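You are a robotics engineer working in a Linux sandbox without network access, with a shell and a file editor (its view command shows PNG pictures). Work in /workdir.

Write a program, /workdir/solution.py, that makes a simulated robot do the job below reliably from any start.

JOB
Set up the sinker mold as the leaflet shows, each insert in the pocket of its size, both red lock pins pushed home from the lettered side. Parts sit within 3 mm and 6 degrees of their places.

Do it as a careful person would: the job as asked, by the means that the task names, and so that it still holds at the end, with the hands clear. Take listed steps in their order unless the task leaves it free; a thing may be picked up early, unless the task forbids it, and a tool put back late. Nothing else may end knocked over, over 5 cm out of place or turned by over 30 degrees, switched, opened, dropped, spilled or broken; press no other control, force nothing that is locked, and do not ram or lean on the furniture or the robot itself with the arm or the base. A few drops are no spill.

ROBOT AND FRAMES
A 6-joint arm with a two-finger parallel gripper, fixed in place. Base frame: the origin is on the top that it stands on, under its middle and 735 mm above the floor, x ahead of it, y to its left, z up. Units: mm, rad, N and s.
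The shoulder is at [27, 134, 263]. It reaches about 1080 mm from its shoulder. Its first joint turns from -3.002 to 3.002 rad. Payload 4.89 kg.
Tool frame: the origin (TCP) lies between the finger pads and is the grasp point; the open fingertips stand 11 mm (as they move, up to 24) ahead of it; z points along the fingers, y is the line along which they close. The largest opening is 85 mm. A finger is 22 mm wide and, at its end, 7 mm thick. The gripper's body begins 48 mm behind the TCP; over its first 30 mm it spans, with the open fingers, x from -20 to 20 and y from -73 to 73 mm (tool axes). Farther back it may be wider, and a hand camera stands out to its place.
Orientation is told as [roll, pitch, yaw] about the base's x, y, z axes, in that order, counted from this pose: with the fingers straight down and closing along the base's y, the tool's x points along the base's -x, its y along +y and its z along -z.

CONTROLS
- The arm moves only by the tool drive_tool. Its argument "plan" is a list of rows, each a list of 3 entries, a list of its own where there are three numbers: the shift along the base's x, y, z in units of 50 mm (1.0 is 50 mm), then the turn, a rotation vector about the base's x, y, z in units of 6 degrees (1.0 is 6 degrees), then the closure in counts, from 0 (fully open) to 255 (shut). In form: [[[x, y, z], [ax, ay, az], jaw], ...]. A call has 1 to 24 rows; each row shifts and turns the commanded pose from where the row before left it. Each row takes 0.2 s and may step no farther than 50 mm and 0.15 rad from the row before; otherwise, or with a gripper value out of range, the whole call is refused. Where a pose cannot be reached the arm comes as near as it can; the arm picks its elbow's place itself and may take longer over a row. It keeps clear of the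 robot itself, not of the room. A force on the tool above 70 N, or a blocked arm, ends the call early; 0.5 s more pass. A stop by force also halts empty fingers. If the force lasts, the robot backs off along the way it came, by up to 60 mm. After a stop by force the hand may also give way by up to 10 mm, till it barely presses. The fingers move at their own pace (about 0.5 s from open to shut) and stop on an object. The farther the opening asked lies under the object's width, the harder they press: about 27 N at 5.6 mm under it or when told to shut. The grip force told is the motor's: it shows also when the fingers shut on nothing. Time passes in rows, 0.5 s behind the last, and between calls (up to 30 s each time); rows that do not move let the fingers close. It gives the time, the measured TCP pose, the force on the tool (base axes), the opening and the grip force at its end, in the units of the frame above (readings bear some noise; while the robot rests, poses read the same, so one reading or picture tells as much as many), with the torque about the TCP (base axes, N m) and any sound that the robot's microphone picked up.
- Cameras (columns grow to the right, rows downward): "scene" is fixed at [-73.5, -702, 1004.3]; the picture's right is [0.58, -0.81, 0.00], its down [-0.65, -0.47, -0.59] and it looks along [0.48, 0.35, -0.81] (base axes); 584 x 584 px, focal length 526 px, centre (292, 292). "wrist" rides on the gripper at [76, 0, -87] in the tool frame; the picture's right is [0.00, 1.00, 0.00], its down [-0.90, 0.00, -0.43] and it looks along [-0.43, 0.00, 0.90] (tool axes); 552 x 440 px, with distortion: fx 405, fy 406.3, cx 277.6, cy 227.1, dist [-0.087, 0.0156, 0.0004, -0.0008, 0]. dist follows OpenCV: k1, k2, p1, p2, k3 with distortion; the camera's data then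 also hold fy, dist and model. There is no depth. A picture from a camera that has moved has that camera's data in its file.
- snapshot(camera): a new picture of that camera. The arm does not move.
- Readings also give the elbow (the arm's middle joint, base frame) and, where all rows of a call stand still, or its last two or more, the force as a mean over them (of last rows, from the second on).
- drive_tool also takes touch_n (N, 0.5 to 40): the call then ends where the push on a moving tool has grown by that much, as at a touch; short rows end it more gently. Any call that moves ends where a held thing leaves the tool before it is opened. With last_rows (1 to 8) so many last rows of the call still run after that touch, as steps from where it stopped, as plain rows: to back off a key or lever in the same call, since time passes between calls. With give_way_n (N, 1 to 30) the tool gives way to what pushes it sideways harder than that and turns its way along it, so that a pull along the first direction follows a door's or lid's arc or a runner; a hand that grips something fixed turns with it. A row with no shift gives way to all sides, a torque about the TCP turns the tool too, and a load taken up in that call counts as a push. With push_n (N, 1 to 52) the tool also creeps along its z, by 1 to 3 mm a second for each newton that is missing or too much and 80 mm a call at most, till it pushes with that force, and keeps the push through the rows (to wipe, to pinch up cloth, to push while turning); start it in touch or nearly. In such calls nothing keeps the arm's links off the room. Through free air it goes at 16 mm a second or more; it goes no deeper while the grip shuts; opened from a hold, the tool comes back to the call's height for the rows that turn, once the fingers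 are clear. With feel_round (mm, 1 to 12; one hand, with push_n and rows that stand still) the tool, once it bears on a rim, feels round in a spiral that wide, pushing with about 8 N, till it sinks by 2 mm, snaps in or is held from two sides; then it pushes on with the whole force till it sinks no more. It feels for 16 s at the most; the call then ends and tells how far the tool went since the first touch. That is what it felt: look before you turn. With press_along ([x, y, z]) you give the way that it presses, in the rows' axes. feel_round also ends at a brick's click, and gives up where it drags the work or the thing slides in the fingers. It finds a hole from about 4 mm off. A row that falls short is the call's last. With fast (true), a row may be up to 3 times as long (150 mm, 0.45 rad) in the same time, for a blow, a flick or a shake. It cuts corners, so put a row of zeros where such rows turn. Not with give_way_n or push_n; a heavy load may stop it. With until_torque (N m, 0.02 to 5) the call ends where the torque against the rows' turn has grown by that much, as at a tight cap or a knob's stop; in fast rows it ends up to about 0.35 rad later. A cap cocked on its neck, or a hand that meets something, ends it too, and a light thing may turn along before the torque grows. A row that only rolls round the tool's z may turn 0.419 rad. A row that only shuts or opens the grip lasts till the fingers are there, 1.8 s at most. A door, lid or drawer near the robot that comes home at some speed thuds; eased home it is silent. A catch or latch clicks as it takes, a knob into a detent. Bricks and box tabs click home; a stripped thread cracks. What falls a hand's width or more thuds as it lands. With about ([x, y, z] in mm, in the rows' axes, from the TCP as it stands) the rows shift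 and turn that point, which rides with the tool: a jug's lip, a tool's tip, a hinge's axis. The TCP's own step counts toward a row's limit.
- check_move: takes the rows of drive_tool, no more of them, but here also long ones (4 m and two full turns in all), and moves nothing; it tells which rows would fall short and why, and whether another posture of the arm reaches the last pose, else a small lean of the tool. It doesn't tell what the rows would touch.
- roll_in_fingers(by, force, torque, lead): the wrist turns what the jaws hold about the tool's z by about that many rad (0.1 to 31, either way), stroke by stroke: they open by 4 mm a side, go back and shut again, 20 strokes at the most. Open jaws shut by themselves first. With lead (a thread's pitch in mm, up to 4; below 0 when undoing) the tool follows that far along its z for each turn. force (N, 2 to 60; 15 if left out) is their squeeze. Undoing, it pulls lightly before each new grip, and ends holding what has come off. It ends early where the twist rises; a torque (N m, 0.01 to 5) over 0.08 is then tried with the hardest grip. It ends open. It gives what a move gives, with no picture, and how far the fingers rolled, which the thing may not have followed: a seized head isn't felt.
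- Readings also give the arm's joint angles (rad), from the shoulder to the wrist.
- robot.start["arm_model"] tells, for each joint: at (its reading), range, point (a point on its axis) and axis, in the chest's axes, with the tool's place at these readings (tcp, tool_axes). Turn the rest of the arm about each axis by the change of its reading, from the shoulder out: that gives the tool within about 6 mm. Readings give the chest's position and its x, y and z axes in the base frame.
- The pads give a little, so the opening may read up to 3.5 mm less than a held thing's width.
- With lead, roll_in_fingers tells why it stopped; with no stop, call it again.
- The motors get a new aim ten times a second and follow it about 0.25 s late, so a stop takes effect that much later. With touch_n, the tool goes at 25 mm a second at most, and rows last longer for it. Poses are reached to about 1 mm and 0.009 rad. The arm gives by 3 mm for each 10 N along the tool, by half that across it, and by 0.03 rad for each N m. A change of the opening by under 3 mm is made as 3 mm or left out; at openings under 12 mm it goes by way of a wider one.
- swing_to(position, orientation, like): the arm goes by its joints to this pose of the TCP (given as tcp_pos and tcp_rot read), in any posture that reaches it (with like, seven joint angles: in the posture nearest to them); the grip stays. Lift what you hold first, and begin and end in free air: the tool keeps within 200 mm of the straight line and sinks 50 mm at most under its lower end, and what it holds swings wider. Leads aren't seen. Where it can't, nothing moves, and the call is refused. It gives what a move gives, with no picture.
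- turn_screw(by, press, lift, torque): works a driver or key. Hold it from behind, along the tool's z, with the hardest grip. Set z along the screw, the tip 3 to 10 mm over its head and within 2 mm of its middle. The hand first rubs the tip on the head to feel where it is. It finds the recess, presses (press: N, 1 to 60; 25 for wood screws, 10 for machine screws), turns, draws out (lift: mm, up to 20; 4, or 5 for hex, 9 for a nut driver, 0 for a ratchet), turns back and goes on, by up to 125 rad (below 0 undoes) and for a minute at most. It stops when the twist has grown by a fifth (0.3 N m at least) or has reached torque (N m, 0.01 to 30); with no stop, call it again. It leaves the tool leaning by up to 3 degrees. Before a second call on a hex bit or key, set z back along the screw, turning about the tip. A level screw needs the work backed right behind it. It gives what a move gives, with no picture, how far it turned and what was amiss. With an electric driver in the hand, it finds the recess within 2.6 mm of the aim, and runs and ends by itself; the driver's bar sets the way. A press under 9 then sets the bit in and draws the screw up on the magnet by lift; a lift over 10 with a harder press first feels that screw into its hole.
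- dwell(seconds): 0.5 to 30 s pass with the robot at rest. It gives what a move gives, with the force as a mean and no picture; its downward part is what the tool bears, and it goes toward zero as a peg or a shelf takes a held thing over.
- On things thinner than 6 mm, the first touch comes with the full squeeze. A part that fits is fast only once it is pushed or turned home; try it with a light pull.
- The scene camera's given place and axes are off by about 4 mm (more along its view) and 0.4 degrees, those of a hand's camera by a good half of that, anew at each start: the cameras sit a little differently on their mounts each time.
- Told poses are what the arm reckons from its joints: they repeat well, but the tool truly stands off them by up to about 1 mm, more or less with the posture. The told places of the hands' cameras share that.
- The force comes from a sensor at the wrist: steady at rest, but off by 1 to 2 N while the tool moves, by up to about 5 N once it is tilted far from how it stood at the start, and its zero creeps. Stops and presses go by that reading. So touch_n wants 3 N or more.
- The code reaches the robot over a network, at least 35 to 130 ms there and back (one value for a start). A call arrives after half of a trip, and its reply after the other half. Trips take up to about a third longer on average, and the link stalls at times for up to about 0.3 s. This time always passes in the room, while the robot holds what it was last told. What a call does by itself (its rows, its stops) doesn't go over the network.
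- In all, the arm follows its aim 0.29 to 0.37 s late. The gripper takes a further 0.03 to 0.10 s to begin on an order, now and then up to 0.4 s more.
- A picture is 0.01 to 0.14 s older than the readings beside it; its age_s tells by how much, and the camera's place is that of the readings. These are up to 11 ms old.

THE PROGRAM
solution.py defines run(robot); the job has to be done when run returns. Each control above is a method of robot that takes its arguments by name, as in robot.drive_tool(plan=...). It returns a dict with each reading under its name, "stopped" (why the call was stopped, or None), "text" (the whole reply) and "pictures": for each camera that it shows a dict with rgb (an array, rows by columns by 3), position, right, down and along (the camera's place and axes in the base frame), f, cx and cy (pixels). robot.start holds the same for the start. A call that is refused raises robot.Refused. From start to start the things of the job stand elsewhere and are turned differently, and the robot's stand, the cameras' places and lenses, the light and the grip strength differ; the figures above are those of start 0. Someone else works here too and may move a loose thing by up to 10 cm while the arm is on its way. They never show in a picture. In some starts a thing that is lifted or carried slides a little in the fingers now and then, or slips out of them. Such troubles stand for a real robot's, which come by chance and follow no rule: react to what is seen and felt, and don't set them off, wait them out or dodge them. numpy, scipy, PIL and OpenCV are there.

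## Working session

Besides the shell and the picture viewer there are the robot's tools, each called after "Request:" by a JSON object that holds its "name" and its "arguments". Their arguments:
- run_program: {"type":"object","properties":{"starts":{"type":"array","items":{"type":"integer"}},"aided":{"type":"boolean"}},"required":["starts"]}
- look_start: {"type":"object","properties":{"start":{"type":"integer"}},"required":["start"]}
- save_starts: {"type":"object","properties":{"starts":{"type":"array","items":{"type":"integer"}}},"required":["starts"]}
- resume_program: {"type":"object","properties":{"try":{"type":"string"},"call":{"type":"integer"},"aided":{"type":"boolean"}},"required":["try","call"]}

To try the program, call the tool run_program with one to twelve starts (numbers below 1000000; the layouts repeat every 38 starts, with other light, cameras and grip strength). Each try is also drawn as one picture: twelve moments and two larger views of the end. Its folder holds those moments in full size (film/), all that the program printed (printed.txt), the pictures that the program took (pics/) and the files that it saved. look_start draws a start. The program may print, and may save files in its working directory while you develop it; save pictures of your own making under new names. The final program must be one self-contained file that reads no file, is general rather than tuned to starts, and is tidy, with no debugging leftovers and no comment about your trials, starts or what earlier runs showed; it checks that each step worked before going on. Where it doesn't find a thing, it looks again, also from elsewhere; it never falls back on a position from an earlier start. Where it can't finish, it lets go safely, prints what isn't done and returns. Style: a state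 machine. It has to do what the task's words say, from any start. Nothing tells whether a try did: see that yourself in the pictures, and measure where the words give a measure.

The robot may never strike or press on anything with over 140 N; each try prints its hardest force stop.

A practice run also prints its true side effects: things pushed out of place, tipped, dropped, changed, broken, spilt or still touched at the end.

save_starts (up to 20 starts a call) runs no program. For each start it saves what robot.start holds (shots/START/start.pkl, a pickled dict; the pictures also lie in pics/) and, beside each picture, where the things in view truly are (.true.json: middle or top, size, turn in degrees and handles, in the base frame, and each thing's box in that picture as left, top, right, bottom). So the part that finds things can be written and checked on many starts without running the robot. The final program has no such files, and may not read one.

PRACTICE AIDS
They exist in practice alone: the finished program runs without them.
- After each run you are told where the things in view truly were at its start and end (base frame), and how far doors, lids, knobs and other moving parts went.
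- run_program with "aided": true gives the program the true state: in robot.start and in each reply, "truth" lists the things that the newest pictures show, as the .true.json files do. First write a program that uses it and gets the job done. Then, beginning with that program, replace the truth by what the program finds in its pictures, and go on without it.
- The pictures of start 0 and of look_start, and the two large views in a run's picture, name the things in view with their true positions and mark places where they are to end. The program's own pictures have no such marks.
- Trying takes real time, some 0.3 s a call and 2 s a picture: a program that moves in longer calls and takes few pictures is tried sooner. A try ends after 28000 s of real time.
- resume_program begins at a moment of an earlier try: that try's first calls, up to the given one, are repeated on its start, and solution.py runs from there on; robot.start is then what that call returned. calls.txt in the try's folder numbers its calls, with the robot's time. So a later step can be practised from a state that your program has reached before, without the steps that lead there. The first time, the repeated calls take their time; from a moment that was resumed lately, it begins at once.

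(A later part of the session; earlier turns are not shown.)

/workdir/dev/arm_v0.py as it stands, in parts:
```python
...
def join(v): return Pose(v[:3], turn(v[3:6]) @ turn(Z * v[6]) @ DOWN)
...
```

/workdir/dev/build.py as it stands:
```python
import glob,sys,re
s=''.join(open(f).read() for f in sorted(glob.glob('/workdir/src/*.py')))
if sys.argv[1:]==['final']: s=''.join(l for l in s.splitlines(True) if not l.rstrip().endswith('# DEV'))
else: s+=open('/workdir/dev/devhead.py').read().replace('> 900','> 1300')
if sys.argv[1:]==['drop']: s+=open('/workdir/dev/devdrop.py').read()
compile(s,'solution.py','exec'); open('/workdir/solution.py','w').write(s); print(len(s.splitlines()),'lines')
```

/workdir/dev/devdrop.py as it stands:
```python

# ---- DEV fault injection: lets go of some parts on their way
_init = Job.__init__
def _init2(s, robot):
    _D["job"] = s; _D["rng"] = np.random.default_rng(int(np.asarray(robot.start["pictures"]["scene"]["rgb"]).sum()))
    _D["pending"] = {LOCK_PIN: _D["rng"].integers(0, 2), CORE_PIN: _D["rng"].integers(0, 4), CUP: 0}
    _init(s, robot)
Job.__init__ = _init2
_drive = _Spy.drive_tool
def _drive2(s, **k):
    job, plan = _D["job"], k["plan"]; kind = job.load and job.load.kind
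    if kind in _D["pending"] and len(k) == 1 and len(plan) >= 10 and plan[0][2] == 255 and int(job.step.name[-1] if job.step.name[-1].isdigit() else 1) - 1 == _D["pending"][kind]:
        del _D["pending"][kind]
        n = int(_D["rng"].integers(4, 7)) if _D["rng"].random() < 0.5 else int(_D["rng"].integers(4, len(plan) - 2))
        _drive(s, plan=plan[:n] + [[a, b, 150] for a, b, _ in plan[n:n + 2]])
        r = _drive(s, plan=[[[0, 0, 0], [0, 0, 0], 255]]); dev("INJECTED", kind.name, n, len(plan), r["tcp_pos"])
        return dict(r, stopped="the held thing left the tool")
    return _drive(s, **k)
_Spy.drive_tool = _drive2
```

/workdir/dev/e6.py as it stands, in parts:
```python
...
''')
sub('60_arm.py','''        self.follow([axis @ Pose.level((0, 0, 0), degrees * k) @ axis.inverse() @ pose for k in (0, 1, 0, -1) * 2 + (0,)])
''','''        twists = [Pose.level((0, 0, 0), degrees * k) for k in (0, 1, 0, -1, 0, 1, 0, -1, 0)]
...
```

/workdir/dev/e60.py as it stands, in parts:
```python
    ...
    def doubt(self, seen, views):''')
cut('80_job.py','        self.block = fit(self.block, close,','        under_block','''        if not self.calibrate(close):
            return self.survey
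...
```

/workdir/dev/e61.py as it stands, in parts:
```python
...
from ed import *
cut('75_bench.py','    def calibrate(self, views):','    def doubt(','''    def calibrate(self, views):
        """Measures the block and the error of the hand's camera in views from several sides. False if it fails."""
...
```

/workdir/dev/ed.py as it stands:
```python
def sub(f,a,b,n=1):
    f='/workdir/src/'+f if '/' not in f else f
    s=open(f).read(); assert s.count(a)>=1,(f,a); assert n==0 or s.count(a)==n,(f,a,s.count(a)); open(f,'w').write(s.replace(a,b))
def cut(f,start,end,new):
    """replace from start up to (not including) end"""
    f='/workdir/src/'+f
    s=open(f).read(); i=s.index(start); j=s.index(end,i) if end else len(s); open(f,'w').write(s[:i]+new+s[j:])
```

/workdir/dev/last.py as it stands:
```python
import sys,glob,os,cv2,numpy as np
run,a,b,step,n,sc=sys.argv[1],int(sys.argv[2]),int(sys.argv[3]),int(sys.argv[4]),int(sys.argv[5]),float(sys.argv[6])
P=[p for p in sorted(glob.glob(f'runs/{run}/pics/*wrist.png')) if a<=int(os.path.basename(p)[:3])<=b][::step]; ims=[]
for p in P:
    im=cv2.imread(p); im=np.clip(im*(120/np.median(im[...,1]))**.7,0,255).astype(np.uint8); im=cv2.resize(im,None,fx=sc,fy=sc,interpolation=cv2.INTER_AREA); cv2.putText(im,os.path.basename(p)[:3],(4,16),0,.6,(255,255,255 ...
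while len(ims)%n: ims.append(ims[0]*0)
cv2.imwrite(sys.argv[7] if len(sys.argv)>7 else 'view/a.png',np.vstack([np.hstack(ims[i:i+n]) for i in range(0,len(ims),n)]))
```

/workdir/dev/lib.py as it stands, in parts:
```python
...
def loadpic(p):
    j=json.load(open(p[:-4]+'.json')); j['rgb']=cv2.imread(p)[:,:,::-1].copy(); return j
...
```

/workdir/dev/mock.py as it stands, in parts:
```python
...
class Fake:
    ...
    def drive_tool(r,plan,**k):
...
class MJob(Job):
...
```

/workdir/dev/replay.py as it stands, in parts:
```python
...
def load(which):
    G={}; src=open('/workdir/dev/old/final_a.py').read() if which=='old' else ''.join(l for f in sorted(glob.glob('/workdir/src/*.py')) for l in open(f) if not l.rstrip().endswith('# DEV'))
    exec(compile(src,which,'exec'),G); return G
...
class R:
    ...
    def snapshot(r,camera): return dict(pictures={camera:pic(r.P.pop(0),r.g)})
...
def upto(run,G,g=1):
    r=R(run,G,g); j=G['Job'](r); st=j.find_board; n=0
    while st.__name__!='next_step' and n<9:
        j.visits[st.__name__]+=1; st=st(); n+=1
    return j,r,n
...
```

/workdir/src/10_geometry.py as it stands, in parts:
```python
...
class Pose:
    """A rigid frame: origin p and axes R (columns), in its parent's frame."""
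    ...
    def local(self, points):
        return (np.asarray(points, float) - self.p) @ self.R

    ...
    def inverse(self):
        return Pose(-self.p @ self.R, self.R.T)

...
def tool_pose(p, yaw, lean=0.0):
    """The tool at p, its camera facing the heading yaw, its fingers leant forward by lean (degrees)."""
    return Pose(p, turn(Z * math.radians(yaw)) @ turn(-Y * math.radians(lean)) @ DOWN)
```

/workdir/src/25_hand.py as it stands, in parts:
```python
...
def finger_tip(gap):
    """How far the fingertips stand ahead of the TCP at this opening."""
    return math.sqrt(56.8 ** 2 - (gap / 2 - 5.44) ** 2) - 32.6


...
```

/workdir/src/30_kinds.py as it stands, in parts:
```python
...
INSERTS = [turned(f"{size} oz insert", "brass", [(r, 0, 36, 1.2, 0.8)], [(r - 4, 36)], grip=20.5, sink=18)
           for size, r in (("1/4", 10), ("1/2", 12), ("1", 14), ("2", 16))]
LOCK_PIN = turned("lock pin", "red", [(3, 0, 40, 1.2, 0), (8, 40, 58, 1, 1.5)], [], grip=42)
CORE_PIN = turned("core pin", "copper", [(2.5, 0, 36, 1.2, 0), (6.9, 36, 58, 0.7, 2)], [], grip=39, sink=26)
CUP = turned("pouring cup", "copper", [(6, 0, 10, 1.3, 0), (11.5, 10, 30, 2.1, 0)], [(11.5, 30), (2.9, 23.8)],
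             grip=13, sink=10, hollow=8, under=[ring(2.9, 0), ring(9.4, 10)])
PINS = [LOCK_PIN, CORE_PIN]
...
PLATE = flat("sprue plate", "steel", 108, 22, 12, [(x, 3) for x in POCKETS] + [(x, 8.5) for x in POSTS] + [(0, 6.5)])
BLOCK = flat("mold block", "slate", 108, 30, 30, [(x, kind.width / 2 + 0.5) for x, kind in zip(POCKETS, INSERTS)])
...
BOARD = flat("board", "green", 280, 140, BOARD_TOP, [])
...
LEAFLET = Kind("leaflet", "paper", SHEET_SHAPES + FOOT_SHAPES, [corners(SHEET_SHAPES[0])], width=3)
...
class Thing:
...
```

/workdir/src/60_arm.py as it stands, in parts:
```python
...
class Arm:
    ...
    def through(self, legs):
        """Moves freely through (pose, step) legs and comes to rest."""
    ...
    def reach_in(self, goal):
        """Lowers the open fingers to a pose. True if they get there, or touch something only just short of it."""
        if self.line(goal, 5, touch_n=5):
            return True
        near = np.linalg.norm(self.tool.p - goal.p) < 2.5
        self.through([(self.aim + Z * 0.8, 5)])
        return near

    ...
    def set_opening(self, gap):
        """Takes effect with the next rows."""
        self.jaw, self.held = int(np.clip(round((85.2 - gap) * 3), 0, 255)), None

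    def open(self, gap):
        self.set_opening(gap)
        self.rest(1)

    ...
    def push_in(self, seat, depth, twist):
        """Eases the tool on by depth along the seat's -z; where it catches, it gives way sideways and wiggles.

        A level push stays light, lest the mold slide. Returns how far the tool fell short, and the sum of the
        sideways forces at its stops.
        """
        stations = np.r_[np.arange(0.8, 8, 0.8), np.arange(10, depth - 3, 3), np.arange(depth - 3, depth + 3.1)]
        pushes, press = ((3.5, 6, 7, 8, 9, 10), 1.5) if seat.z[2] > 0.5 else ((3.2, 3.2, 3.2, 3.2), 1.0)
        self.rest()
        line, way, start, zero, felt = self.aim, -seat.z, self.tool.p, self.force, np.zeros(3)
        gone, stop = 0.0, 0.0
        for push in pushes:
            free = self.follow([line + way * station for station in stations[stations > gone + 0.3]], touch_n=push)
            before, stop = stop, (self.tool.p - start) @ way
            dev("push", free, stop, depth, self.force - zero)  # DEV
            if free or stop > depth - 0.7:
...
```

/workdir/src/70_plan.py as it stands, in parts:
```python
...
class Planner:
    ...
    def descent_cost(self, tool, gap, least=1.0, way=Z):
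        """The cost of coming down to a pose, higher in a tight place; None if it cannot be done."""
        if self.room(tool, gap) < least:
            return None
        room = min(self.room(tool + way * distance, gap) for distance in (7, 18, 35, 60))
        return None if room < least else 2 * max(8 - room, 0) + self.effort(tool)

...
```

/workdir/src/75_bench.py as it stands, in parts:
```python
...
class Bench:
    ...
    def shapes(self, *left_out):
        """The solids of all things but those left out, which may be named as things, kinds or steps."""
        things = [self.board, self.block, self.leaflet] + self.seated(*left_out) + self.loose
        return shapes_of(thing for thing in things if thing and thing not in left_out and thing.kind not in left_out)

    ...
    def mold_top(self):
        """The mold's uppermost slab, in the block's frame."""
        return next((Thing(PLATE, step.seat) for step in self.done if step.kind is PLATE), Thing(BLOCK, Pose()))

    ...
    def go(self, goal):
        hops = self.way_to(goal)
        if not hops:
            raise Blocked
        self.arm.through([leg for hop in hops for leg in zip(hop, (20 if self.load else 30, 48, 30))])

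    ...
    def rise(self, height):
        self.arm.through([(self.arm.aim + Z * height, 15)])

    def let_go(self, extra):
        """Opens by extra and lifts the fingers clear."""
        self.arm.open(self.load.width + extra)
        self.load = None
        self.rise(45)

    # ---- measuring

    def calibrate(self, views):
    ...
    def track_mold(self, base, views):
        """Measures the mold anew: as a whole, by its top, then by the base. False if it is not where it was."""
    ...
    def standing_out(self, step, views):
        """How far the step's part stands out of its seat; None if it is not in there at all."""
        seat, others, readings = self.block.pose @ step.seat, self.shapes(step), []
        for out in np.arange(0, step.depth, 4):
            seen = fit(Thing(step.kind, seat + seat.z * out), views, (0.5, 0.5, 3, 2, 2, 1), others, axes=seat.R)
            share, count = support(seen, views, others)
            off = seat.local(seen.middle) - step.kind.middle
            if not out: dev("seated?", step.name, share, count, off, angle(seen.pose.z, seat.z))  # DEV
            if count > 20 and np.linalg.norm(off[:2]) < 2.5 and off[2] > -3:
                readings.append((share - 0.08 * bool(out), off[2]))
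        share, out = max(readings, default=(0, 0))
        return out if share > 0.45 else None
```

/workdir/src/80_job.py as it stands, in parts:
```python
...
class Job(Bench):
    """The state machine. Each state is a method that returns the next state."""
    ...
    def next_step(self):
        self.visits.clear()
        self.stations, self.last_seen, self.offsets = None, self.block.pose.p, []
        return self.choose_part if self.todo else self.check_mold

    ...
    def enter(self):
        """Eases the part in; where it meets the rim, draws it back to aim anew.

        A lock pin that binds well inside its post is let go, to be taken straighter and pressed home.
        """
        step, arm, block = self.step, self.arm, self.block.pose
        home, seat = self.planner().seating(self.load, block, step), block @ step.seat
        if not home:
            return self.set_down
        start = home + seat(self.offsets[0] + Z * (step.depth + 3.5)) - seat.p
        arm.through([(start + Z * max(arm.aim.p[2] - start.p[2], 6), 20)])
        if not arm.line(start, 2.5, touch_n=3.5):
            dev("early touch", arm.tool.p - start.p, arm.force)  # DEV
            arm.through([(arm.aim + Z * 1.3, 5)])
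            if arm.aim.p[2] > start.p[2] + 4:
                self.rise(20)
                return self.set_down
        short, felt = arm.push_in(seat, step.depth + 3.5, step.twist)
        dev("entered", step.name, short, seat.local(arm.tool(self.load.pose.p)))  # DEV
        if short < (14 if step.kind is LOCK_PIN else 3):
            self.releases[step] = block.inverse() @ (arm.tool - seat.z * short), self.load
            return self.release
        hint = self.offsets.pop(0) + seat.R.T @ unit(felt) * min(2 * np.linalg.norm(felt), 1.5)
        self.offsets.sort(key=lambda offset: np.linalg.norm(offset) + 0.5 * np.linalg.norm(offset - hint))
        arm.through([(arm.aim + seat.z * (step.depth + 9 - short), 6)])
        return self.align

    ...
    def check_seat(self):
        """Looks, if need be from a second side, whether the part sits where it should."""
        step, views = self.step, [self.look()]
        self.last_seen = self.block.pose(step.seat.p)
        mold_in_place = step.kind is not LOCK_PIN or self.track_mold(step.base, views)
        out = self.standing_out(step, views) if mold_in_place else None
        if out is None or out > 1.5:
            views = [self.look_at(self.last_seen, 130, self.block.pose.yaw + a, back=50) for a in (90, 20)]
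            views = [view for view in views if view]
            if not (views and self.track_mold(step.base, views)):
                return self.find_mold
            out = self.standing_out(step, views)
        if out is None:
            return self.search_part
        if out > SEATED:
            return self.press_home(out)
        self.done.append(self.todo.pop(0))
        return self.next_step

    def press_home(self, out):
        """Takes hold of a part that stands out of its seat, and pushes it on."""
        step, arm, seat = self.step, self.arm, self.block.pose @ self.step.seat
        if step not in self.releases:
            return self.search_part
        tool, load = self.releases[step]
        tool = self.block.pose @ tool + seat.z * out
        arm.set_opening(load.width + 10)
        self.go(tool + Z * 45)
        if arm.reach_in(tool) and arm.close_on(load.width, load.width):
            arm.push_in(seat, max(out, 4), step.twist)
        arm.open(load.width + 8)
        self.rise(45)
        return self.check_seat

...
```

View /workdir/view/a.png

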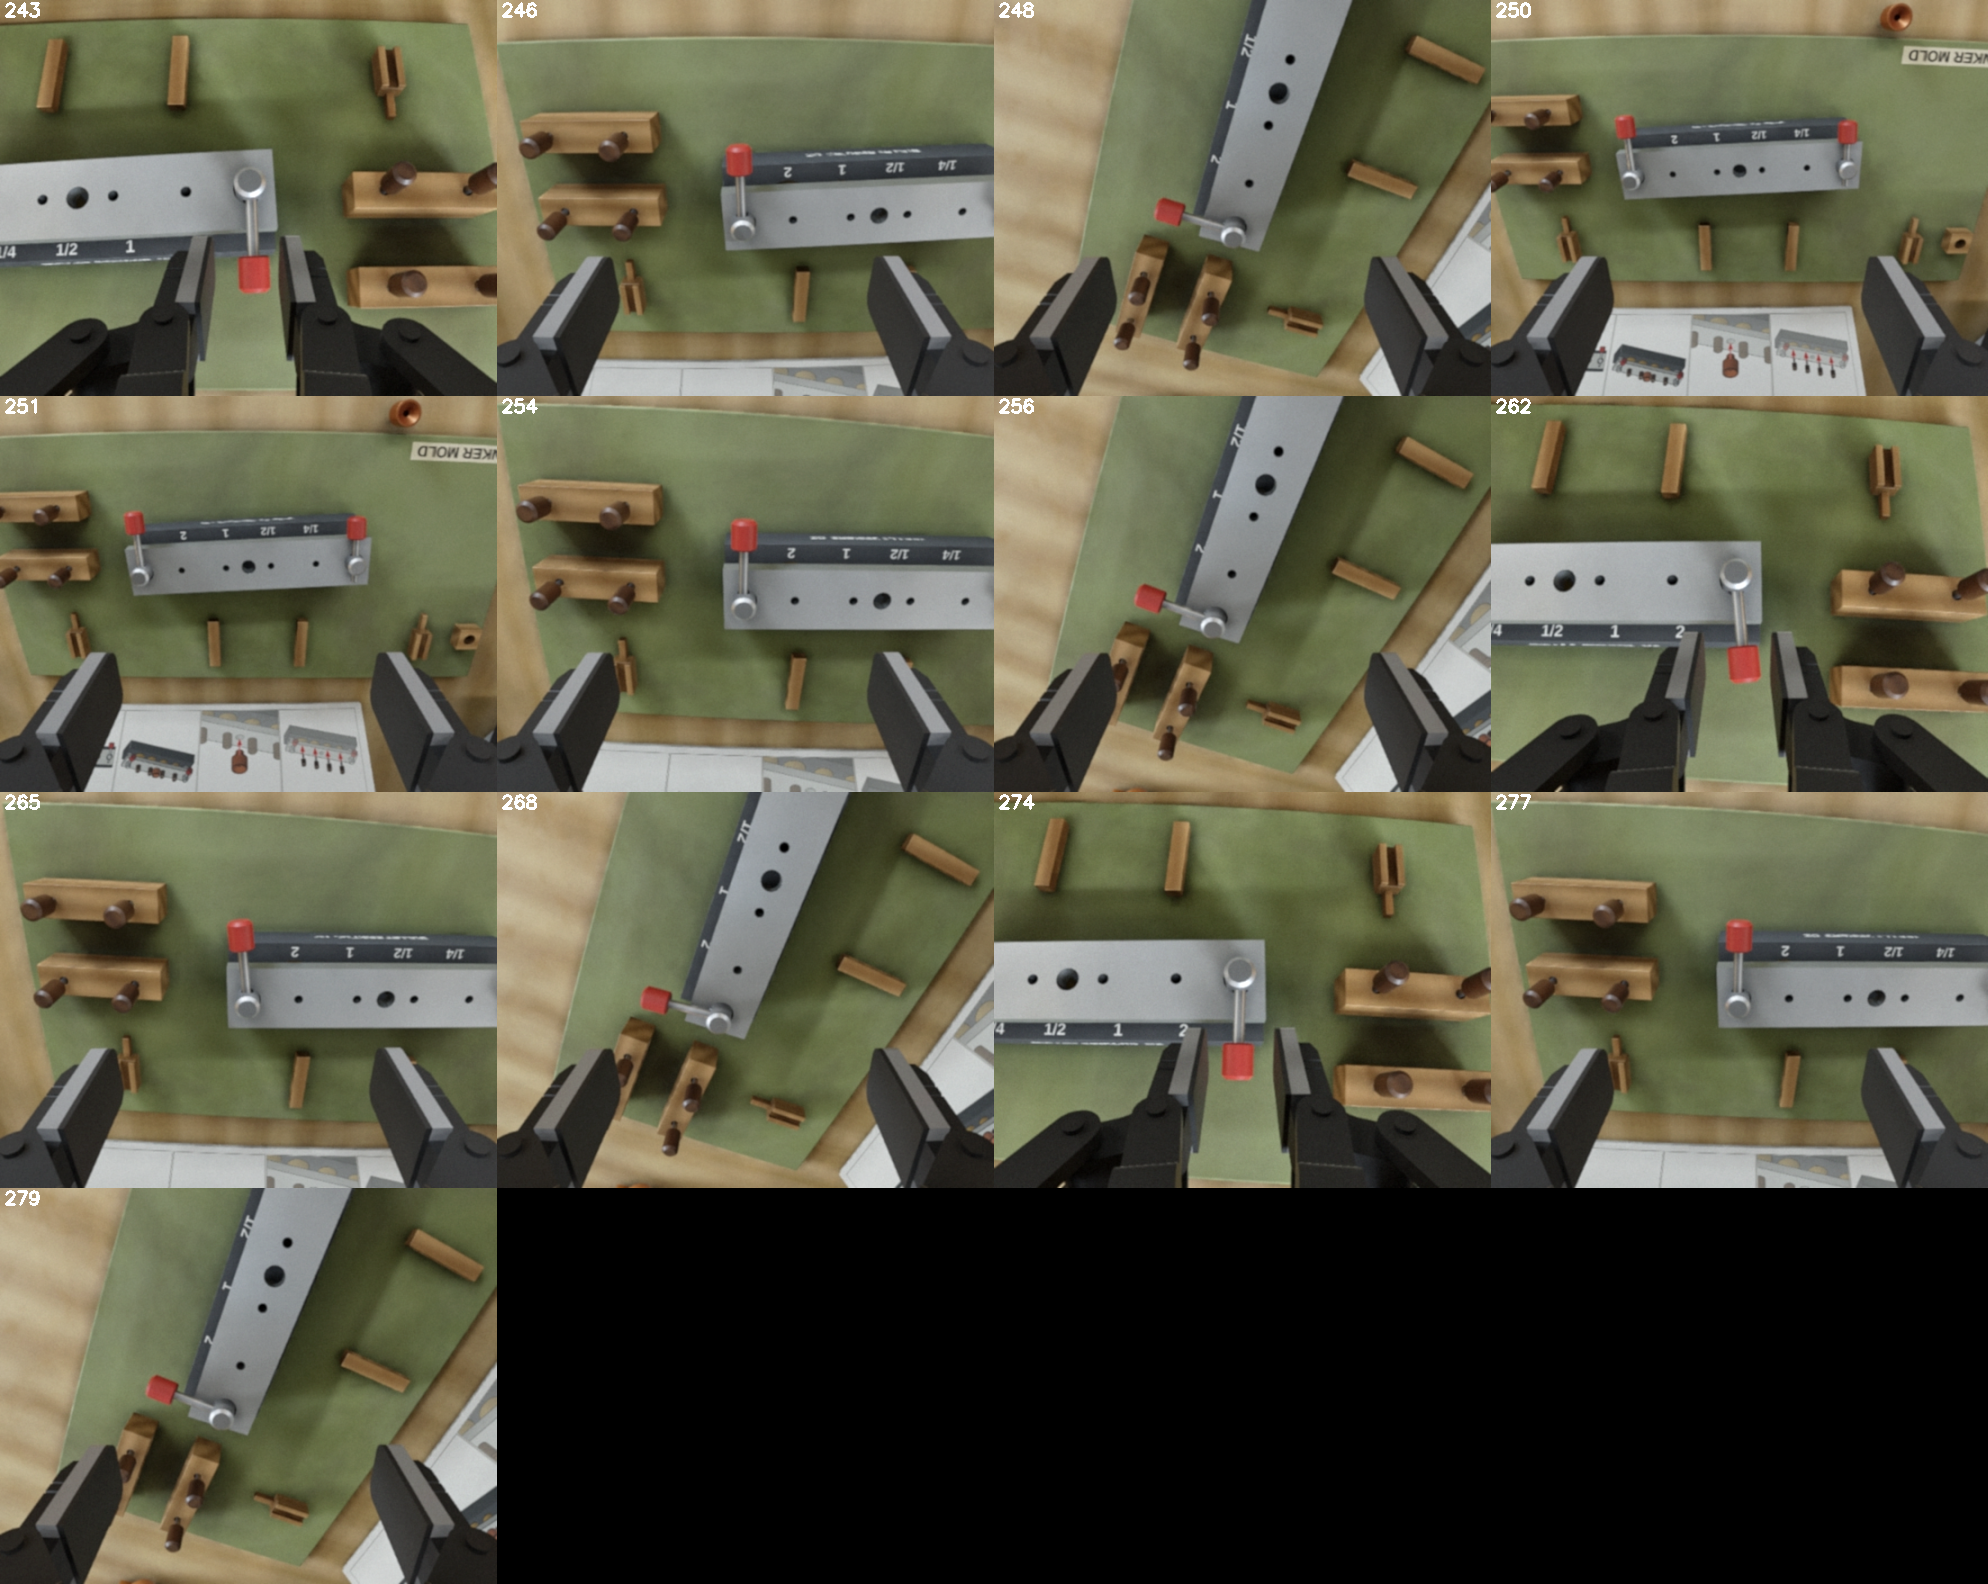

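```bash
cd /workdir && cat > dev/t61.py <<'EOF'
import sys; sys.path.insert(0,'dev')
import replay, numpy as np, pickle
from lib import *
G=replay.load('new')
run='runs/034_start1028'
j,r,n=replay.upto(run,G)
print(j.block.pose.p,j.block.pose.yaw,j.camera_error,j.gains)
j.done=j.todo[:6]; j.todo=j.todo[6:]
j.loose=[t for t in j.loose if t.kind.name in('core pin','pouring cup')]
def V(n,gap=85): 
    return G['View'](loadpic(f'{run}/pics/{n:03d}_wrist.png'),j.camera_error,j.gains,j.mount,gap)
step=j.todo[0]
def table(views):
    seat=j.block.pose@step.seat; others=j.shapes(step)
    for out in np.arange(0,step.depth,4):
        row=[]
        for slack in ((.5,.5,3,2,2,1),(.5+out/8,.5+out/8,3,2+out/4,2+out/4,1)):
            seen=G['fit'](G['Thing'](step.kind,seat+seat.z*out),views,slack,others,axes=seat.R)
            sh,c=G['support'](seen,views,others); row.append(f"{sh:.2f} {c} {seat.local(seen.middle)-step.kind.middle} {G['angle'](seen.pose.z,seat.z):.1f}")
        print('   ',out,' | '.join(row))
j.block=G['find_flat'](G['PLATE'],[V(250)],j.block.pose@j.mold_top().pose,(130,130,40)); j.block=G['Thing'](G['BLOCK'],j.block.pose@j.mold_top().pose.inverse())
for ns in ((246,248),(254,256),(265,268),(277,279),(324,326)):
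    views=[V(n) for n in ns]
    print(ns,j.track_mold(step.base,views),j.block.pose.p,j.block.pose.yaw,j.standing_out(step,views)); table(views)
EOF
python dev/t61.py
```

```text
[ 444.8  -346.61   11.62] 0.2750904668439678 [ 0.81  1.93 -0.92  0.09  0.27 -0.28  0.03] [1.12 1.12 1.04]
(246, 248) True [ 445.77 -340.19   11.75] 3.5535017285463995 14.493421266054575
    0 0.18 231 [-0.24  0.31 -2.09] 0.6 | 0.18 231 [-0.24  0.31 -2.09] 0.6
    4 0.19 230 [-0.29  0.28  0.11] 0.6 | 0.21 232 [-0.93  0.3   0.16] 1.6
    8 0.39 229 [-0.04  0.24  7.96] 2.9 | 0.42 229 [-0.32  0.43  8.26] 4.5
    12 0.74 241 [ 0.26  0.15 14.46] 4.0 | 0.75 243 [ 0.16  0.18 14.44] 5.1
    16 0.74 241 [ 0.25  0.14 14.47] 4.0 | 0.75 243 [ 0.15  0.2  14.45] 5.1
    20 0.74 241 [ 0.25  0.14 14.49] 4.0 | 0.75 243 [ 0.13  0.2  14.47] 5.2
    24 0.31 278 [-0.1  -0.17 24.62] 2.0 | 0.31 286 [ 0.46 -0.19 24.82] 4.3
(254, 256) True [ 446.01 -340.69   12.12] 3.5705967462964274 14.129064773265753
    0 0.19 233 [-0.1   0.14 -2.27] 0.2 | 0.19 233 [-0.1   0.14 -2.27] 0.2
    4 0.37 226 [0.01 0.02 6.52] 2.2 | 0.38 226 [0.02 0.06 6.54] 2.7
    8 0.36 226 [0.   0.02 6.6 ] 2.2 | 0.44 233 [0.12 0.01 9.73] 4.3
    12 0.74 243 [ 0.47 -0.08 14.13] 3.7 | 0.74 244 [ 0.6  -0.04 14.12] 4.4
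    16 0.74 243 [ 0.46 -0.08 14.14] 3.7 | 0.75 243 [ 0.58 -0.05 14.13] 4.5
    20 0.74 243 [ 0.46 -0.08 14.15] 3.7 | 0.75 243 [ 0.58 -0.04 14.14] 4.5
    24 0.32 274 [ 0.15 -0.32 23.38] 1.5 | 0.34 273 [ 1.23 -0.32 24.01] 4.8
(265, 268) True [ 445.79 -340.53   12.18] 3.6360017880653484 13.26955409313856
    0 0.13 233 [ 0.2  -0.75 -3.28] 2.6 | 0.13 233 [ 0.2  -0.75 -3.28] 2.6
    4 0.32 226 [-0.16  1.46  6.15] 4.2 | 0.34 227 [-0.06  1.68  6.48] 4.6
    8 0.72 236 [ 0.1   2.15 13.23] 5.9 | 0.73 235 [ 0.05  2.29 13.23] 6.8
    12 0.71 236 [ 0.11  2.15 13.24] 5.9 | 0.73 235 [-0.    2.28 13.24] 7.1
    16 0.72 236 [ 0.11  2.15 13.26] 5.9 | 0.73 235 [-0.03  2.26 13.25] 7.2
    20 0.72 236 [ 0.13  2.15 13.27] 5.9 | 0.73 235 [-0.05  2.27 13.27] 7.3
    24 0.16 279 [-0.2   0.42 24.25] 2.4 | 0.25 231 [ 3.7   3.23 22.77] 7.5
(277, 279) True [ 445.83 -339.87   12.02] 3.593686206291608 12.53998532749776
    0 0.17 233 [-0.18  0.05 -3.97] 0.5 | 0.17 233 [-0.18  0.05 -3.97] 0.5
    4 0.40 228 [ 0.03 -0.12  7.11] 3.4 | 0.40 228 [-0.11 -0.12  7.18] 4.1
    8 0.75 236 [ 0.34 -0.28 12.54] 4.4 | 0.75 237 [ 0.32 -0.29 12.54] 5.0
    12 0.74 236 [ 0.33 -0.28 12.56] 4.4 | 0.75 237 [ 0.28 -0.29 12.54] 5.1
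    16 0.74 236 [ 0.33 -0.28 12.57] 4.4 | 0.75 237 [ 0.26 -0.29 12.55] 5.2
    20 0.34 259 [ 0.13 -0.62 19.19] 2.8 | 0.36 257 [ 0.65 -0.63 19.72] 5.4
    24 0.27 278 [ 0.   -0.63 24.15] 1.6 | 0.30 278 [ 0.9  -0.82 24.65] 5.0
(324, 326) True [ 445.92 -339.61   12.11] 3.7539371011237708 8.545063455538617
    0 0.29 233 [-0.07 -0.05 -0.36] 2.8 | 0.29 233 [-0.07 -0.05 -0.36] 2.8
    4 0.71 231 [ 0.34 -0.25  8.54] 3.2 | 0.72 231 [ 0.46 -0.22  8.51] 3.5
    8 0.72 231 [ 0.33 -0.25  8.55] 3.2 | 0.72 231 [ 0.44 -0.24  8.52] 3.7
    12 0.72 231 [ 0.33 -0.25  8.55] 3.2 | 0.72 231 [ 0.46 -0.21  8.53] 3.8
    16 0.27 253 [ 0.12 -0.53 17.73] 1.6 | 0.29 253 [ 0.84 -0.58 17.64] 4.6
    20 0.25 286 [-0.03 -0.26 24.97] 0.6 | 0.24 276 [ 0.66 -0.69 24.02] 2.8
    24 0.25 288 [-0.06 -0.23 25.03] 0.5 | 0.25 287 [-0.47 -0.59 25.11] 1.6
```

Request:
{"name": "save_starts", "arguments": {"starts": [1028]}}

```text
shots/1028: start.pkl, pics/000_scene.true.json, pics/000_wrist.true.json
```

```bash
cd /workdir && cat > solution.py <<'EOF'
def run(robot):
    print(robot.start.keys())
    print(robot.start.get("tcp_pos"), robot.start.get("tcp_rot"), robot.start.get("finger_gap"))
    robot.snapshot(camera="wrist")
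    r = robot.drive_tool(plan=[[[0,0,0],[0,0,0],255]])
    print(r["text"])
    robot.snapshot(camera="wrist")
EOF
```

```text
(no output)
```

Request:
{"name": "resume_program", "arguments": {"try": "034_start1028", "call": 218}}

```text
start 1028: the program ran to its end; ended at 486 s after 3 calls; force stops 0; side effects: mold lock1 is still touched; picture: runs/036_start1028/film.png
truly, at the start (base frame, mm): quarter ounce insert middle [206.0, -482.0, 18.0], turned -112.0 degrees; half ounce insert middle [463.0, -406.0, 30.0], turned -8.0 degrees; one ounce insert middle [126.0, -393.0, 14.0], turned -86.0 degrees; two ounce insert middle [364.0, -475.0, 18.0], turned 103.0 degrees; sprue plate middle [435.0, -227.0, 28.0], turned 0.0 degrees; lock pin middle [245.0, -235.0, 27.0], turned 0.0 degrees; lock pin middle [645.0, -235.0, 27.0], turned 0.0 degrees; core pin middle [625.0, -386.0, 45.0], turned 0.0 degrees; core pin middle [679.0, -387.0, 45.0], turned 0.0 degrees; core pin middle [625.0, -326.0, 45.0], turned 0.0 degrees; core pin middle [680.0, -326.0, 45.0], turned 0.0 degrees; pouring cup middle [305.0, -469.0, 15.0], turned -10.0 degrees; mold leaflet middle [430.0, -28.0, 133.0], turned 1.0 degrees
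truly, at the end (base frame, mm): half ounce insert middle [426.0, -341.0, 42.0], turned -78.0 degrees; sprue plate middle [445.0, -340.0, 67.0], turned 4.0 degrees; lock pin middle [353.0, -358.0, 76.0], turned 4.0 degrees; lock pin middle [542.0, -359.0, 74.0], turned 9.0 degrees; core pin middle [625.0, -386.0, 45.0], turned 0.0 degrees; core pin middle [625.0, -326.0, 45.0], turned 0.0 degrees; core pin middle [681.0, -326.0, 45.0], turned 0.0 degrees; pouring cup middle [305.0, -469.0, 15.0], turned -10.0 degrees; mold block middle [446.0, -340.0, 50.0], turned 3.0 degrees; mold parts board middle [445.0, -312.0, 21.0], turned 0.0 degrees; mold leaflet middle [505.0, -26.0, 133.0], turned 1.0 degrees; orange cloth middle [905.0, -273.0, 22.0], its own corners [[848.0, -348.0, 13.0], [911.0, -297.0, 1.0], [988.0, -338.0, 20.0], [842.0, -182.0, 1.0]], 25% lying open
dict_keys(['stopped', 'text', 'clock', 'tcp_pos', 'tcp_rot', 'ft_force', 'wrist_torque', 'finger_gap', 'grasp_force', 'joint angles', 'elbow', "joints allow a turn about the tool's z of", 'chest position', 'chest axes', 'pictures', 'arm_model'])
[545.1, -393.2, 101.4] [0.0, 0.669, -1.51] 25.2
clock: 485.8
tcp_pos: [544.4, -394.6, 103.1]
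tcp_rot: [0.002, 0.665, -1.508]
ft_force: [0.1, -3.1, 4.2]
mean force: [0.13, -2.87, 3.24]
wrist_torque: [-0.03, -0.08, -0.09]
finger_gap: 0.0
grasp_force: 23.8
joint angles: [-1.018, 0.806, 0.0, 1.321, 1.522, 1.274, 0.398]
elbow: [227.0, -257.2, 557.1]
joints allow a turn about the tool's z of: [2.618, -3.316]
chest position: [-0.1, 0.0, 262.9]
chest axes: [[1.0, 0.0, 0.0001], [0.0, 1.0, 0.0], [-0.0001, 0.0, 1.0]]
```

```bash
cd /workdir && python dev/build.py final && ls runs/036_start1028/pics | tail -8; python dev/last.py 036_start1028 0 999 1 3 1.2
```

```text
1766 lines
260_wrist.json
260_wrist.png
262_wrist.json
262_wrist.png
```

View /workdir/view/a.png

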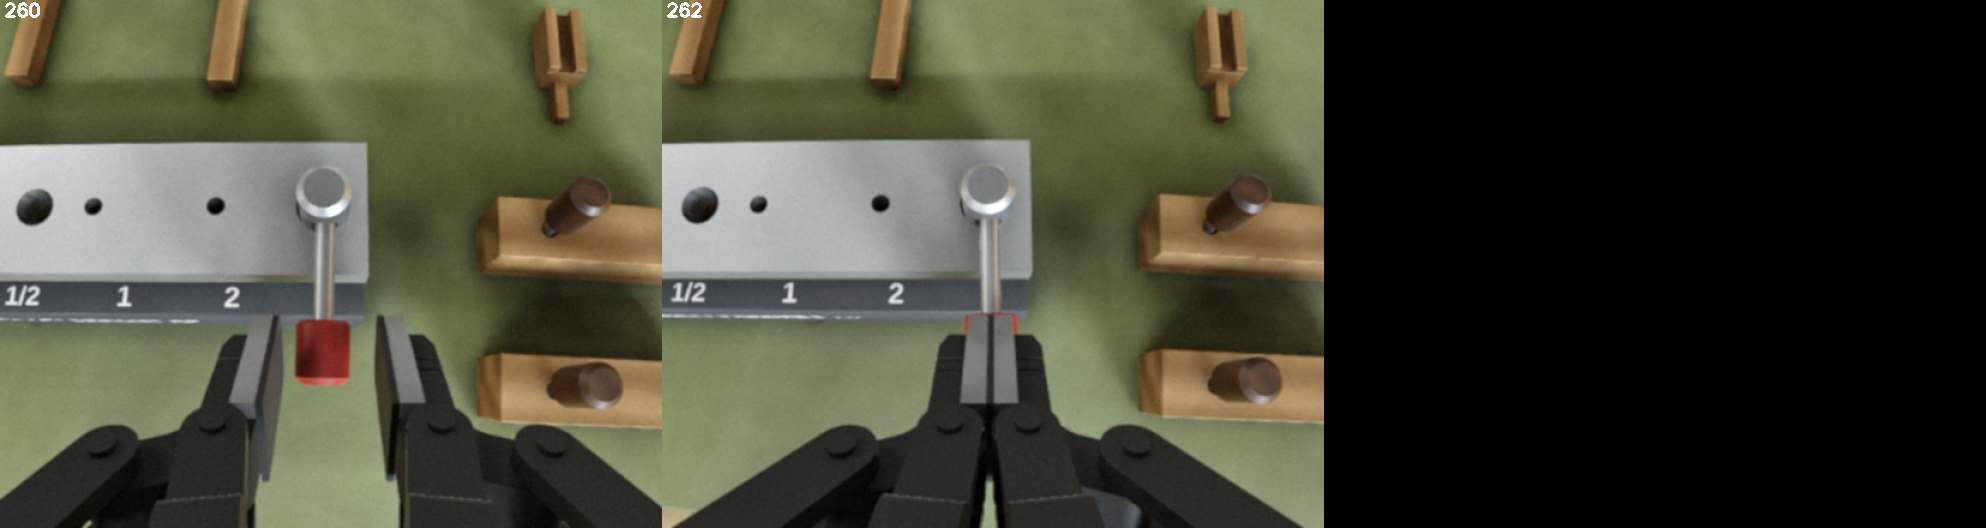

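```bash
cd /workdir && cat > dev/e62.py <<'EOF'
import sys; sys.path.insert(0,'dev')
from ed import *
sub('80_job.py','''            return self.press_home(out)
''','''            return self.push_home(out) if step.kind is LOCK_PIN else self.press_home(out)
''')
sub('80_job.py','''    def press_home(self, out):
''','''    def push_home(self, out):
        """Pushes a lock pin on with the edge of the shut fingers, which leaves it free to find its way."""
        arm, planner, seat = self.arm, self.planner(), self.block.pose @ self.step.seat
        behind = seat(Z * (LOCK_PIN.length + out + 17)) + Z * (finger_tip(0) - 9)
        tools = [tool_pose(behind, self.block.pose.yaw + a) for a in (90, -90, 0, 180)]
        tool = next((tool for tool in tools if planner.descent_cost(tool, 0) is not None), tools[0])
        arm.set_opening(0)
        self.go(tool + Z * 45)
        if arm.reach_in(tool):
            arm.push_in(seat, out + 6, self.step.twist)
            arm.through([(arm.aim + seat.z * 5, 5)])
        arm.set_opening(0)
        self.rise(45)
        return self.check_seat

    def press_home(self, out):
''')
sub('80_job.py','''        arm.set_opening(0)
        self.rise(45)
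        return self.check_seat

    def press''','''        self.rise(45)
        return self.check_seat

    def press''')
sub('80_job.py','A lock pin that binds well inside its post is let go, to be taken straighter and pressed home.','A lock pin that binds well inside its post is let go, to be pushed home loose.')
sub('75_bench.py','np.linalg.norm(off[:2]) < 2.5 and','np.linalg.norm(off[:2]) < 2.5 + 0.1 * out and')
sub('60_arm.py','''        stations = np.r_[np.arange(0.8, 8, 0.8), np.arange(10, depth - 3, 3), np.arange(depth - 3, depth + 3.1)]
''','''        end = np.arange(depth - 3, depth + 3.1)
        stations = np.r_[np.arange(0.8, min(8, end[0]), 0.8), np.arange(10, end[0], 3), end]
''')
EOF
python dev/e62.py
cat dev/mock.py | head -120
```

```text
"""Dry run: kinematic robot, perception by truth.  usage: mock.py seed dropchance layouts..."""
import sys,pickle; sys.path.insert(0,'dev')
from lib import *
import lib
NAME={'quarter ounce insert':INSERTS[0],'half ounce insert':INSERTS[1],'one ounce insert':INSERTS[2],'two ounce insert':INSERTS[3],'pouring cup':CUP}
TRUE=os.environ.get('RANDOM_HEAD') is None
def world(s,rng):
    T={}
    for c in('scene','wrist'):
        for t in json.load(open(f'shots/{s}/pics/000_{c}.true.json'))['things']: T[t['name']]=t
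    pl=T['sprue plate']; B=Pose.level([*pl['centre'][:2],0],pl['yaw'])@Pose((10,-85,0))
    W=dict(board=Thing(BOARD,B),block=Thing(BLOCK,B@BLOCK_ON_BOARD)); lf=T.get('mold leaflet')
    W['leaflet']=Thing(LEAFLET,Pose.level([*lf['centre'][:2],0],lf['yaw'])@Pose((0,-96.5,0)) if lf else B@Pose((0,188,0)))
    parts=[Thing(PLATE,B@Pose((-10,85,22)))]+[Thing(k,B@p) for k in PINS for p in HOLDERS[k]]
    for n,k in NAME.items():
        t=T.get(n,dict(centre=[183,-139,12],tilt=90,yaw=0))
        ax=Z if t['tilt']<20 else -Z if t['tilt']>140 else heading(t['yaw']+rng.choice([90,-90]) if TRUE else rng.uniform(0,360))
        if n not in T: ax=Y
        parts.append(Thing(k,Pose.along(vec(*t['centre'])-ax*k.length/2,ax)))
    W['parts']=parts; return W
class Fake:
    class Refused(Exception): pass
    def __init__(r,s,rng,drop):
        r.start=pickle.load(open(f'shots/{s}/start.pkl','rb')); r.W=world(s,rng); r.rng=rng; r.drop=drop
        r.tool=Pose(r.start['tcp_pos'],Rotation.from_euler('xyz',r.start['tcp_rot']).as_matrix()@DOWN); r.gap=85; r.held=None; r.clock=0; r.calls=0; r.drops=0; r.minlee=99
    def drive_tool(r,plan,**k):
        stopped=None; r.calls+=1; assert 1<=len(plan)<=24
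        for sh,ro,jaw in plan:
            assert np.linalg.norm(sh)<=1.0001 and np.linalg.norm(ro)*math.radians(6)<=0.1501,(sh,ro)
            r.tool=r.tool.nudged(np.r_[vec(*sh)*50,vec(*ro)*math.radians(6)]); want=85.2-jaw/3; r.clock+=.2
            if r.held:
                r.held[0].pose=r.tool@r.held[1].pose
                if want>r.held[1].width: r.settle(r.held[0]); r.held=None
                elif r.rng.random()<r.drop and r.held[0].kind not in (LEAFLET,PLATE) and r.tool.p[2]>110:
                    r.fall(r.held[0]); r.held=None; stopped='left'; r.gap=0; r.drops+=1; break
            elif want<1 and r.gap>2:
                P=r.W['parts']+[r.W['leaflet']]; c=r.tool(Z*12)
                t=min(P,key=lambda t:Solids(t.shapes).distance(c[None])[0])
                if Solids(t.shapes).distance(c[None])[0]<6:
                    r.held=(t,Load.gripped(t,r.tool)) if t.kind is not LEAFLET else (t,type('L',(),dict(pose=r.tool.inverse()@t.pose,width=3)))
            r.gap=r.held[1].width-.5 if r.held else want
            j=r.job.arm.joints; a,b=j.solve(r.tool); h=hand_balls(round(r.gap,1)); r.minlee=min(r.minlee,j.leeway(a,np.vstack([np.c_[r.tool(h[:,:3]),h[:,3]],b])))
        r.clock+=.6; pass
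        return dict(tcp_pos=r.tool.p,tcp_rot=Rotation.from_matrix(r.tool.R@DOWN).as_euler('xyz'),finger_gap=r.gap,ft_force=[0,0,0],stopped=stopped,text='')
    def settle(r,t):
        if t.kind is LEAFLET: return
        B=r.W['block'].pose
        for st in leaflet_steps():
            if st.kind is t.kind and np.linalg.norm((B@st.seat)(t.kind.middle)-t.middle)<8: t.pose=B@st.seat; return
        t.pose=t.pose+Z*((22 if t.kind is PLATE else 12)-t.pose(t.kind.points)[:,2].min())
    def fall(r,t):
        others=Solids(shapes_of([r.W['block'],r.W['leaflet']]+[p for p in r.W['parts'] if p is not t])+r.W['board'].shapes[1:])
        for i in range(500):
            c=np.r_[t.middle[:2]+r.rng.normal(0,50,2),0]; z=Solids(r.W['board'].shapes[:1]).height(c); ax=heading(r.rng.uniform(0,360))
            pose=Pose.along(c+Z*(z+t.kind.width/2)-ax*head_of(t.kind)[0][2],ax); P=pose(t.kind.points)
            if others.distance(P).min()>0 and Solids(r.W['board'].shapes[:1]).distance(P).min()>-.5: t.pose=pose; return
class MJob(Job):
    def look(s,goal=None):
        if goal: s.go(goal)
        return type("V",(),dict(camera=Pose(R=DOWN),tinted=lambda s,g:s))()
    def find_board(s):
        W=s.robot.W; s.board=W['board']; s.leaflet=Thing(LEAFLET,W['leaflet'].pose); return s.measure_leaflet
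    def free_parts(s):
        B=s.block.pose
        return [t for t in s.robot.W['parts'] if not any(st.kind is t.kind and np.linalg.norm((B@st.seat)(t.kind.middle)-t.middle)<1 for st in leaflet_steps())]
    def take_stock(s,views,kinds,least=0,aslant=0): s.loose=[t for t in s.loose if t.kind not in kinds]+[Thing(t.kind,t.pose) for t in s.free_parts() if t.kind in kinds]
    def recognise(s,t,views): return t
    def measure_load(s,v): return True
    def track_mold(s,b,v): return True
    def standing_out(s,st,v): return 0 if any(st.kind is t.kind and np.linalg.norm((s.block.pose@st.seat)(t.kind.middle)-t.middle)<1 for t in s.robot.W['parts']) else None
def one(s,seed,drop,verbose):
    r=Fake(s,np.random.default_rng(seed*100+s),drop); W=r.W; log=[]
    G=lib.__dict__
    G['dev']=(lambda *a: (log.append(a), verbose and print(f'{r.clock:.0f}',*a)))
    G['balance']=lambda *a:1; G['scan']=lambda v,p,a,sp:(W['leaflet'].pose,3); G['fit']=lambda t,*a,**k:t; G['support']=lambda *a:(1,100); G['find_flat']=lambda *a:W['block']
    j=MJob(r); r.job=j; t0=time.process_time(); j.run()
    if j.todo and j.target: print('   stuck on',j.target.kind.name,'board',W['board'].pose.p,W['board'].pose.yaw,'local',W['board'].pose.local(j.target.middle),W['board'].pose.R.T@j.target.pose.z)
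    n=lambda w:sum(a[:2]==('--',w) for a in log)
    print(f"  layout {s}: clock {r.clock:.0f} cpu {time.process_time()-t0:.0f} set_down {n('set_down')} make_room {n('make_room')} back_off {n('back_off')} slide {n('slide_leaflet')} drops {r.drops} leeway {r.minlee:.0f}",flush=True)
if __name__=='__main__':
    L=[int(a) for a in sys.argv[3:] if a!='v']
    for s in L or range(38): one(s,int(sys.argv[1]),float(sys.argv[2]),'v' in sys.argv)
```

```bash
cd /workdir && cat > dev/t62.py <<'EOF'
import sys; sys.path.insert(0,'dev')
from mock import *
import lib
lib.__dict__['dev']=lambda *a:None
for s in range(38):
    r=Fake(s,np.random.default_rng(s),0); j=MJob(r); r.job=j; W=r.W
    j.board,j.block,j.leaflet=W['board'],W['block'],None
    j.done=j.todo[:5]; j.loose=[p for p in W['parts'] if p.kind is CORE_PIN]
    row=[]
    for step in j.todo[5:7]:
        for out in (3,20):
            seat=j.block.pose@step.seat; pl=j.planner()
            behind=seat(Z*(LOCK_PIN.length+out+17))+Z*(finger_tip(0)-9)
            row.append(''.join('Y' if pl.descent_cost(tool_pose(behind,j.block.pose.yaw+a),0) is not None else '.' for a in (90,-90)))
    print(s,j.block.pose.p[:2].round(),round(j.block.pose.yaw),*row,end=' | ' if s%2==0 else '\n')
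EOF
python dev/t62.py
```

```text
0 [ 395. -347.] 0 YY YY YY YY | 1 [ 495. -347.] 0 YY YY YY YY
2 [ 445. -347.] 0 YY YY YY YY | 3 [ 445. -297.] 0 YY YY YY YY
4 [ 445. -347.] 0 YY YY YY YY | 5 [ 495. -347.] 0 YY YY YY YY
6 [ 445. -347.] 0 YY YY YY YY | 7 [ 495. -297.] 0 YY YY YY YY
8 [ 445. -347.] 0 YY YY YY YY | 9 [ 445. -347.] 0 YY YY YY YY
10 [ 495. -347.] 0 YY YY YY YY | 11 [ 445. -347.] 0 YY YY YY YY
12 [ 445. -347.] 0 YY YY YY YY | 13 [ 445. -347.] 0 YY YY YY YY
14 [ 445. -347.] 0 YY YY YY YY | 15 [ 495. -297.] 0 YY YY YY YY
16 [ 445. -347.] 0 YY YY YY YY | 17 [ 495. -297.] 0 YY YY YY YY
18 [ 345. -347.] 0 .Y .Y YY YY | 19 [525. 105.] 45 YY YY YY YY
20 [ 495. -297.] 0 YY YY YY YY | 21 [ 495. -297.] 0 YY YY YY YY
22 [ 495. -297.] 0 YY YY YY YY | 23 [ 495. -247.] 0 YY YY YY YY
24 [ 495. -297.] 0 YY YY YY YY | 25 [ 495. -297.] 0 YY YY YY YY
26 [ 495. -347.] 0 YY YY YY YY | 27 [ 495. -297.] 0 YY YY YY YY
28 [ 445. -347.] 0 YY YY YY YY | 29 [ 495. -297.] 0 YY YY YY YY
30 [ 445. -347.] 0 YY YY YY YY | 31 [ 495. -297.] 0 YY YY YY YY
32 [ 395. -347.] 0 YY YY YY YY | 33 [489.  69.] 45 YY YY YY YY
34 [ 445. -347.] 0 YY YY YY YY | 35 [ 495. -347.] 0 YY YY YY YY
36 [ 495. -347.] 0 YY YY YY YY | 37 [ 445. -347.] 0 YY YY YY YY
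```

```bash
cd /workdir && python - <<'EOF'
import sys; sys.path.insert(0,'dev')
from ed import *
sub('80_job.py','for a in (90, -90, 0, 180)]\n        tool = next((tool for tool in tools if planner.descent_cost(tool, 0) is not None), tools[0])','for a in (90, -90)]\n        tool = min(tools, key=lambda pose: planner.descent_cost(pose, 0) is None)')
EOF
cat > dev/resume.py <<'EOF'
"""usage: resume.py RUN ndone state  -> solution.py that resumes with the state after the survey and ndone steps done"""
import sys,subprocess; sys.path.insert(0,'dev')
import replay, numpy as np
run,nd,state=sys.argv[1],int(sys.argv[2]),sys.argv[3]
G=replay.load('new'); j,r,n=replay.upto('runs/'+run,G)
P=lambda p:f"Pose({p.p.tolist()},{p.R.tolist()})"
left=[s.kind for s in j.todo[nd+1:]]
subprocess.run(['python','dev/build.py'])
s=f'''
def _run(robot):
    j=Job(robot); j.camera_error[:]={j.camera_error.tolist()}; j.gains=np.array({j.gains.tolist()})
    j.board=Thing(BOARD,{P(j.board.pose)}); j.block=Thing(BLOCK,{P(j.block.pose)}); j.leaflet=Thing(LEAFLET,{P(j.leaflet.pose)}); j.leaflet_home={P(j.leaflet_home)}
    K={{k.name:k for k in INSERTS+PINS+[CUP,PLATE]}}
    j.loose=[{",".join(f"Thing(K[{t.kind.name!r}],{P(t.pose)})" for t in j.loose if t.kind in left)}]
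    j.done,j.todo=j.todo[:{nd}],j.todo[{nd}:]; j.next_step(); j.arm.set_opening(j.arm.gap)
    j.find_board=j.{state}; j.run()
'''
open('solution.py','a').write(s)
EOF
python dev/resume.py 034_start1028 6 check_seat
```

```text
1850 lines
```

Request:
{"name": "resume_program", "arguments": {"try": "034_start1028", "call": 204}}

```text
start 1028: the program ran to its end; ended at 753 s after 159 calls; force stops 0; side effects: none; picture: runs/037_start1028/film.png
truly, at the start (base frame, mm): quarter ounce insert middle [206.0, -482.0, 18.0], turned -112.0 degrees; half ounce insert middle [463.0, -406.0, 30.0], turned -8.0 degrees; one ounce insert middle [126.0, -393.0, 14.0], turned -86.0 degrees; two ounce insert middle [364.0, -475.0, 18.0], turned 103.0 degrees; sprue plate middle [435.0, -227.0, 28.0], turned 0.0 degrees; lock pin middle [245.0, -235.0, 27.0], turned 0.0 degrees; lock pin middle [645.0, -235.0, 27.0], turned 0.0 degrees; core pin middle [625.0, -386.0, 45.0], turned 0.0 degrees; core pin middle [679.0, -387.0, 45.0], turned 0.0 degrees; core pin middle [625.0, -326.0, 45.0], turned 0.0 degrees; core pin middle [680.0, -326.0, 45.0], turned 0.0 degrees; pouring cup middle [305.0, -469.0, 15.0], turned -10.0 degrees; mold leaflet middle [430.0, -28.0, 133.0], turned 1.0 degrees
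truly, at the end (base frame, mm): sprue plate middle [445.0, -340.0, 66.0], turned 3.0 degrees; lock pin middle [352.0, -357.0, 75.0], turned 3.0 degrees; lock pin middle [540.0, -346.0, 75.0], turned 5.0 degrees; core pin middle [425.0, -341.0, 65.0], turned -13.0 degrees; core pin middle [505.0, -337.0, 65.0], turned 167.0 degrees; core pin middle [385.0, -343.0, 65.0], turned -23.0 degrees; core pin middle [465.0, -338.0, 65.0], turned -26.0 degrees; pouring cup middle [445.0, -340.0, 77.0], turned -76.0 degrees; mold leaflet middle [431.0, -29.0, 133.0], turned 1.0 degrees
The mold is set up.
```

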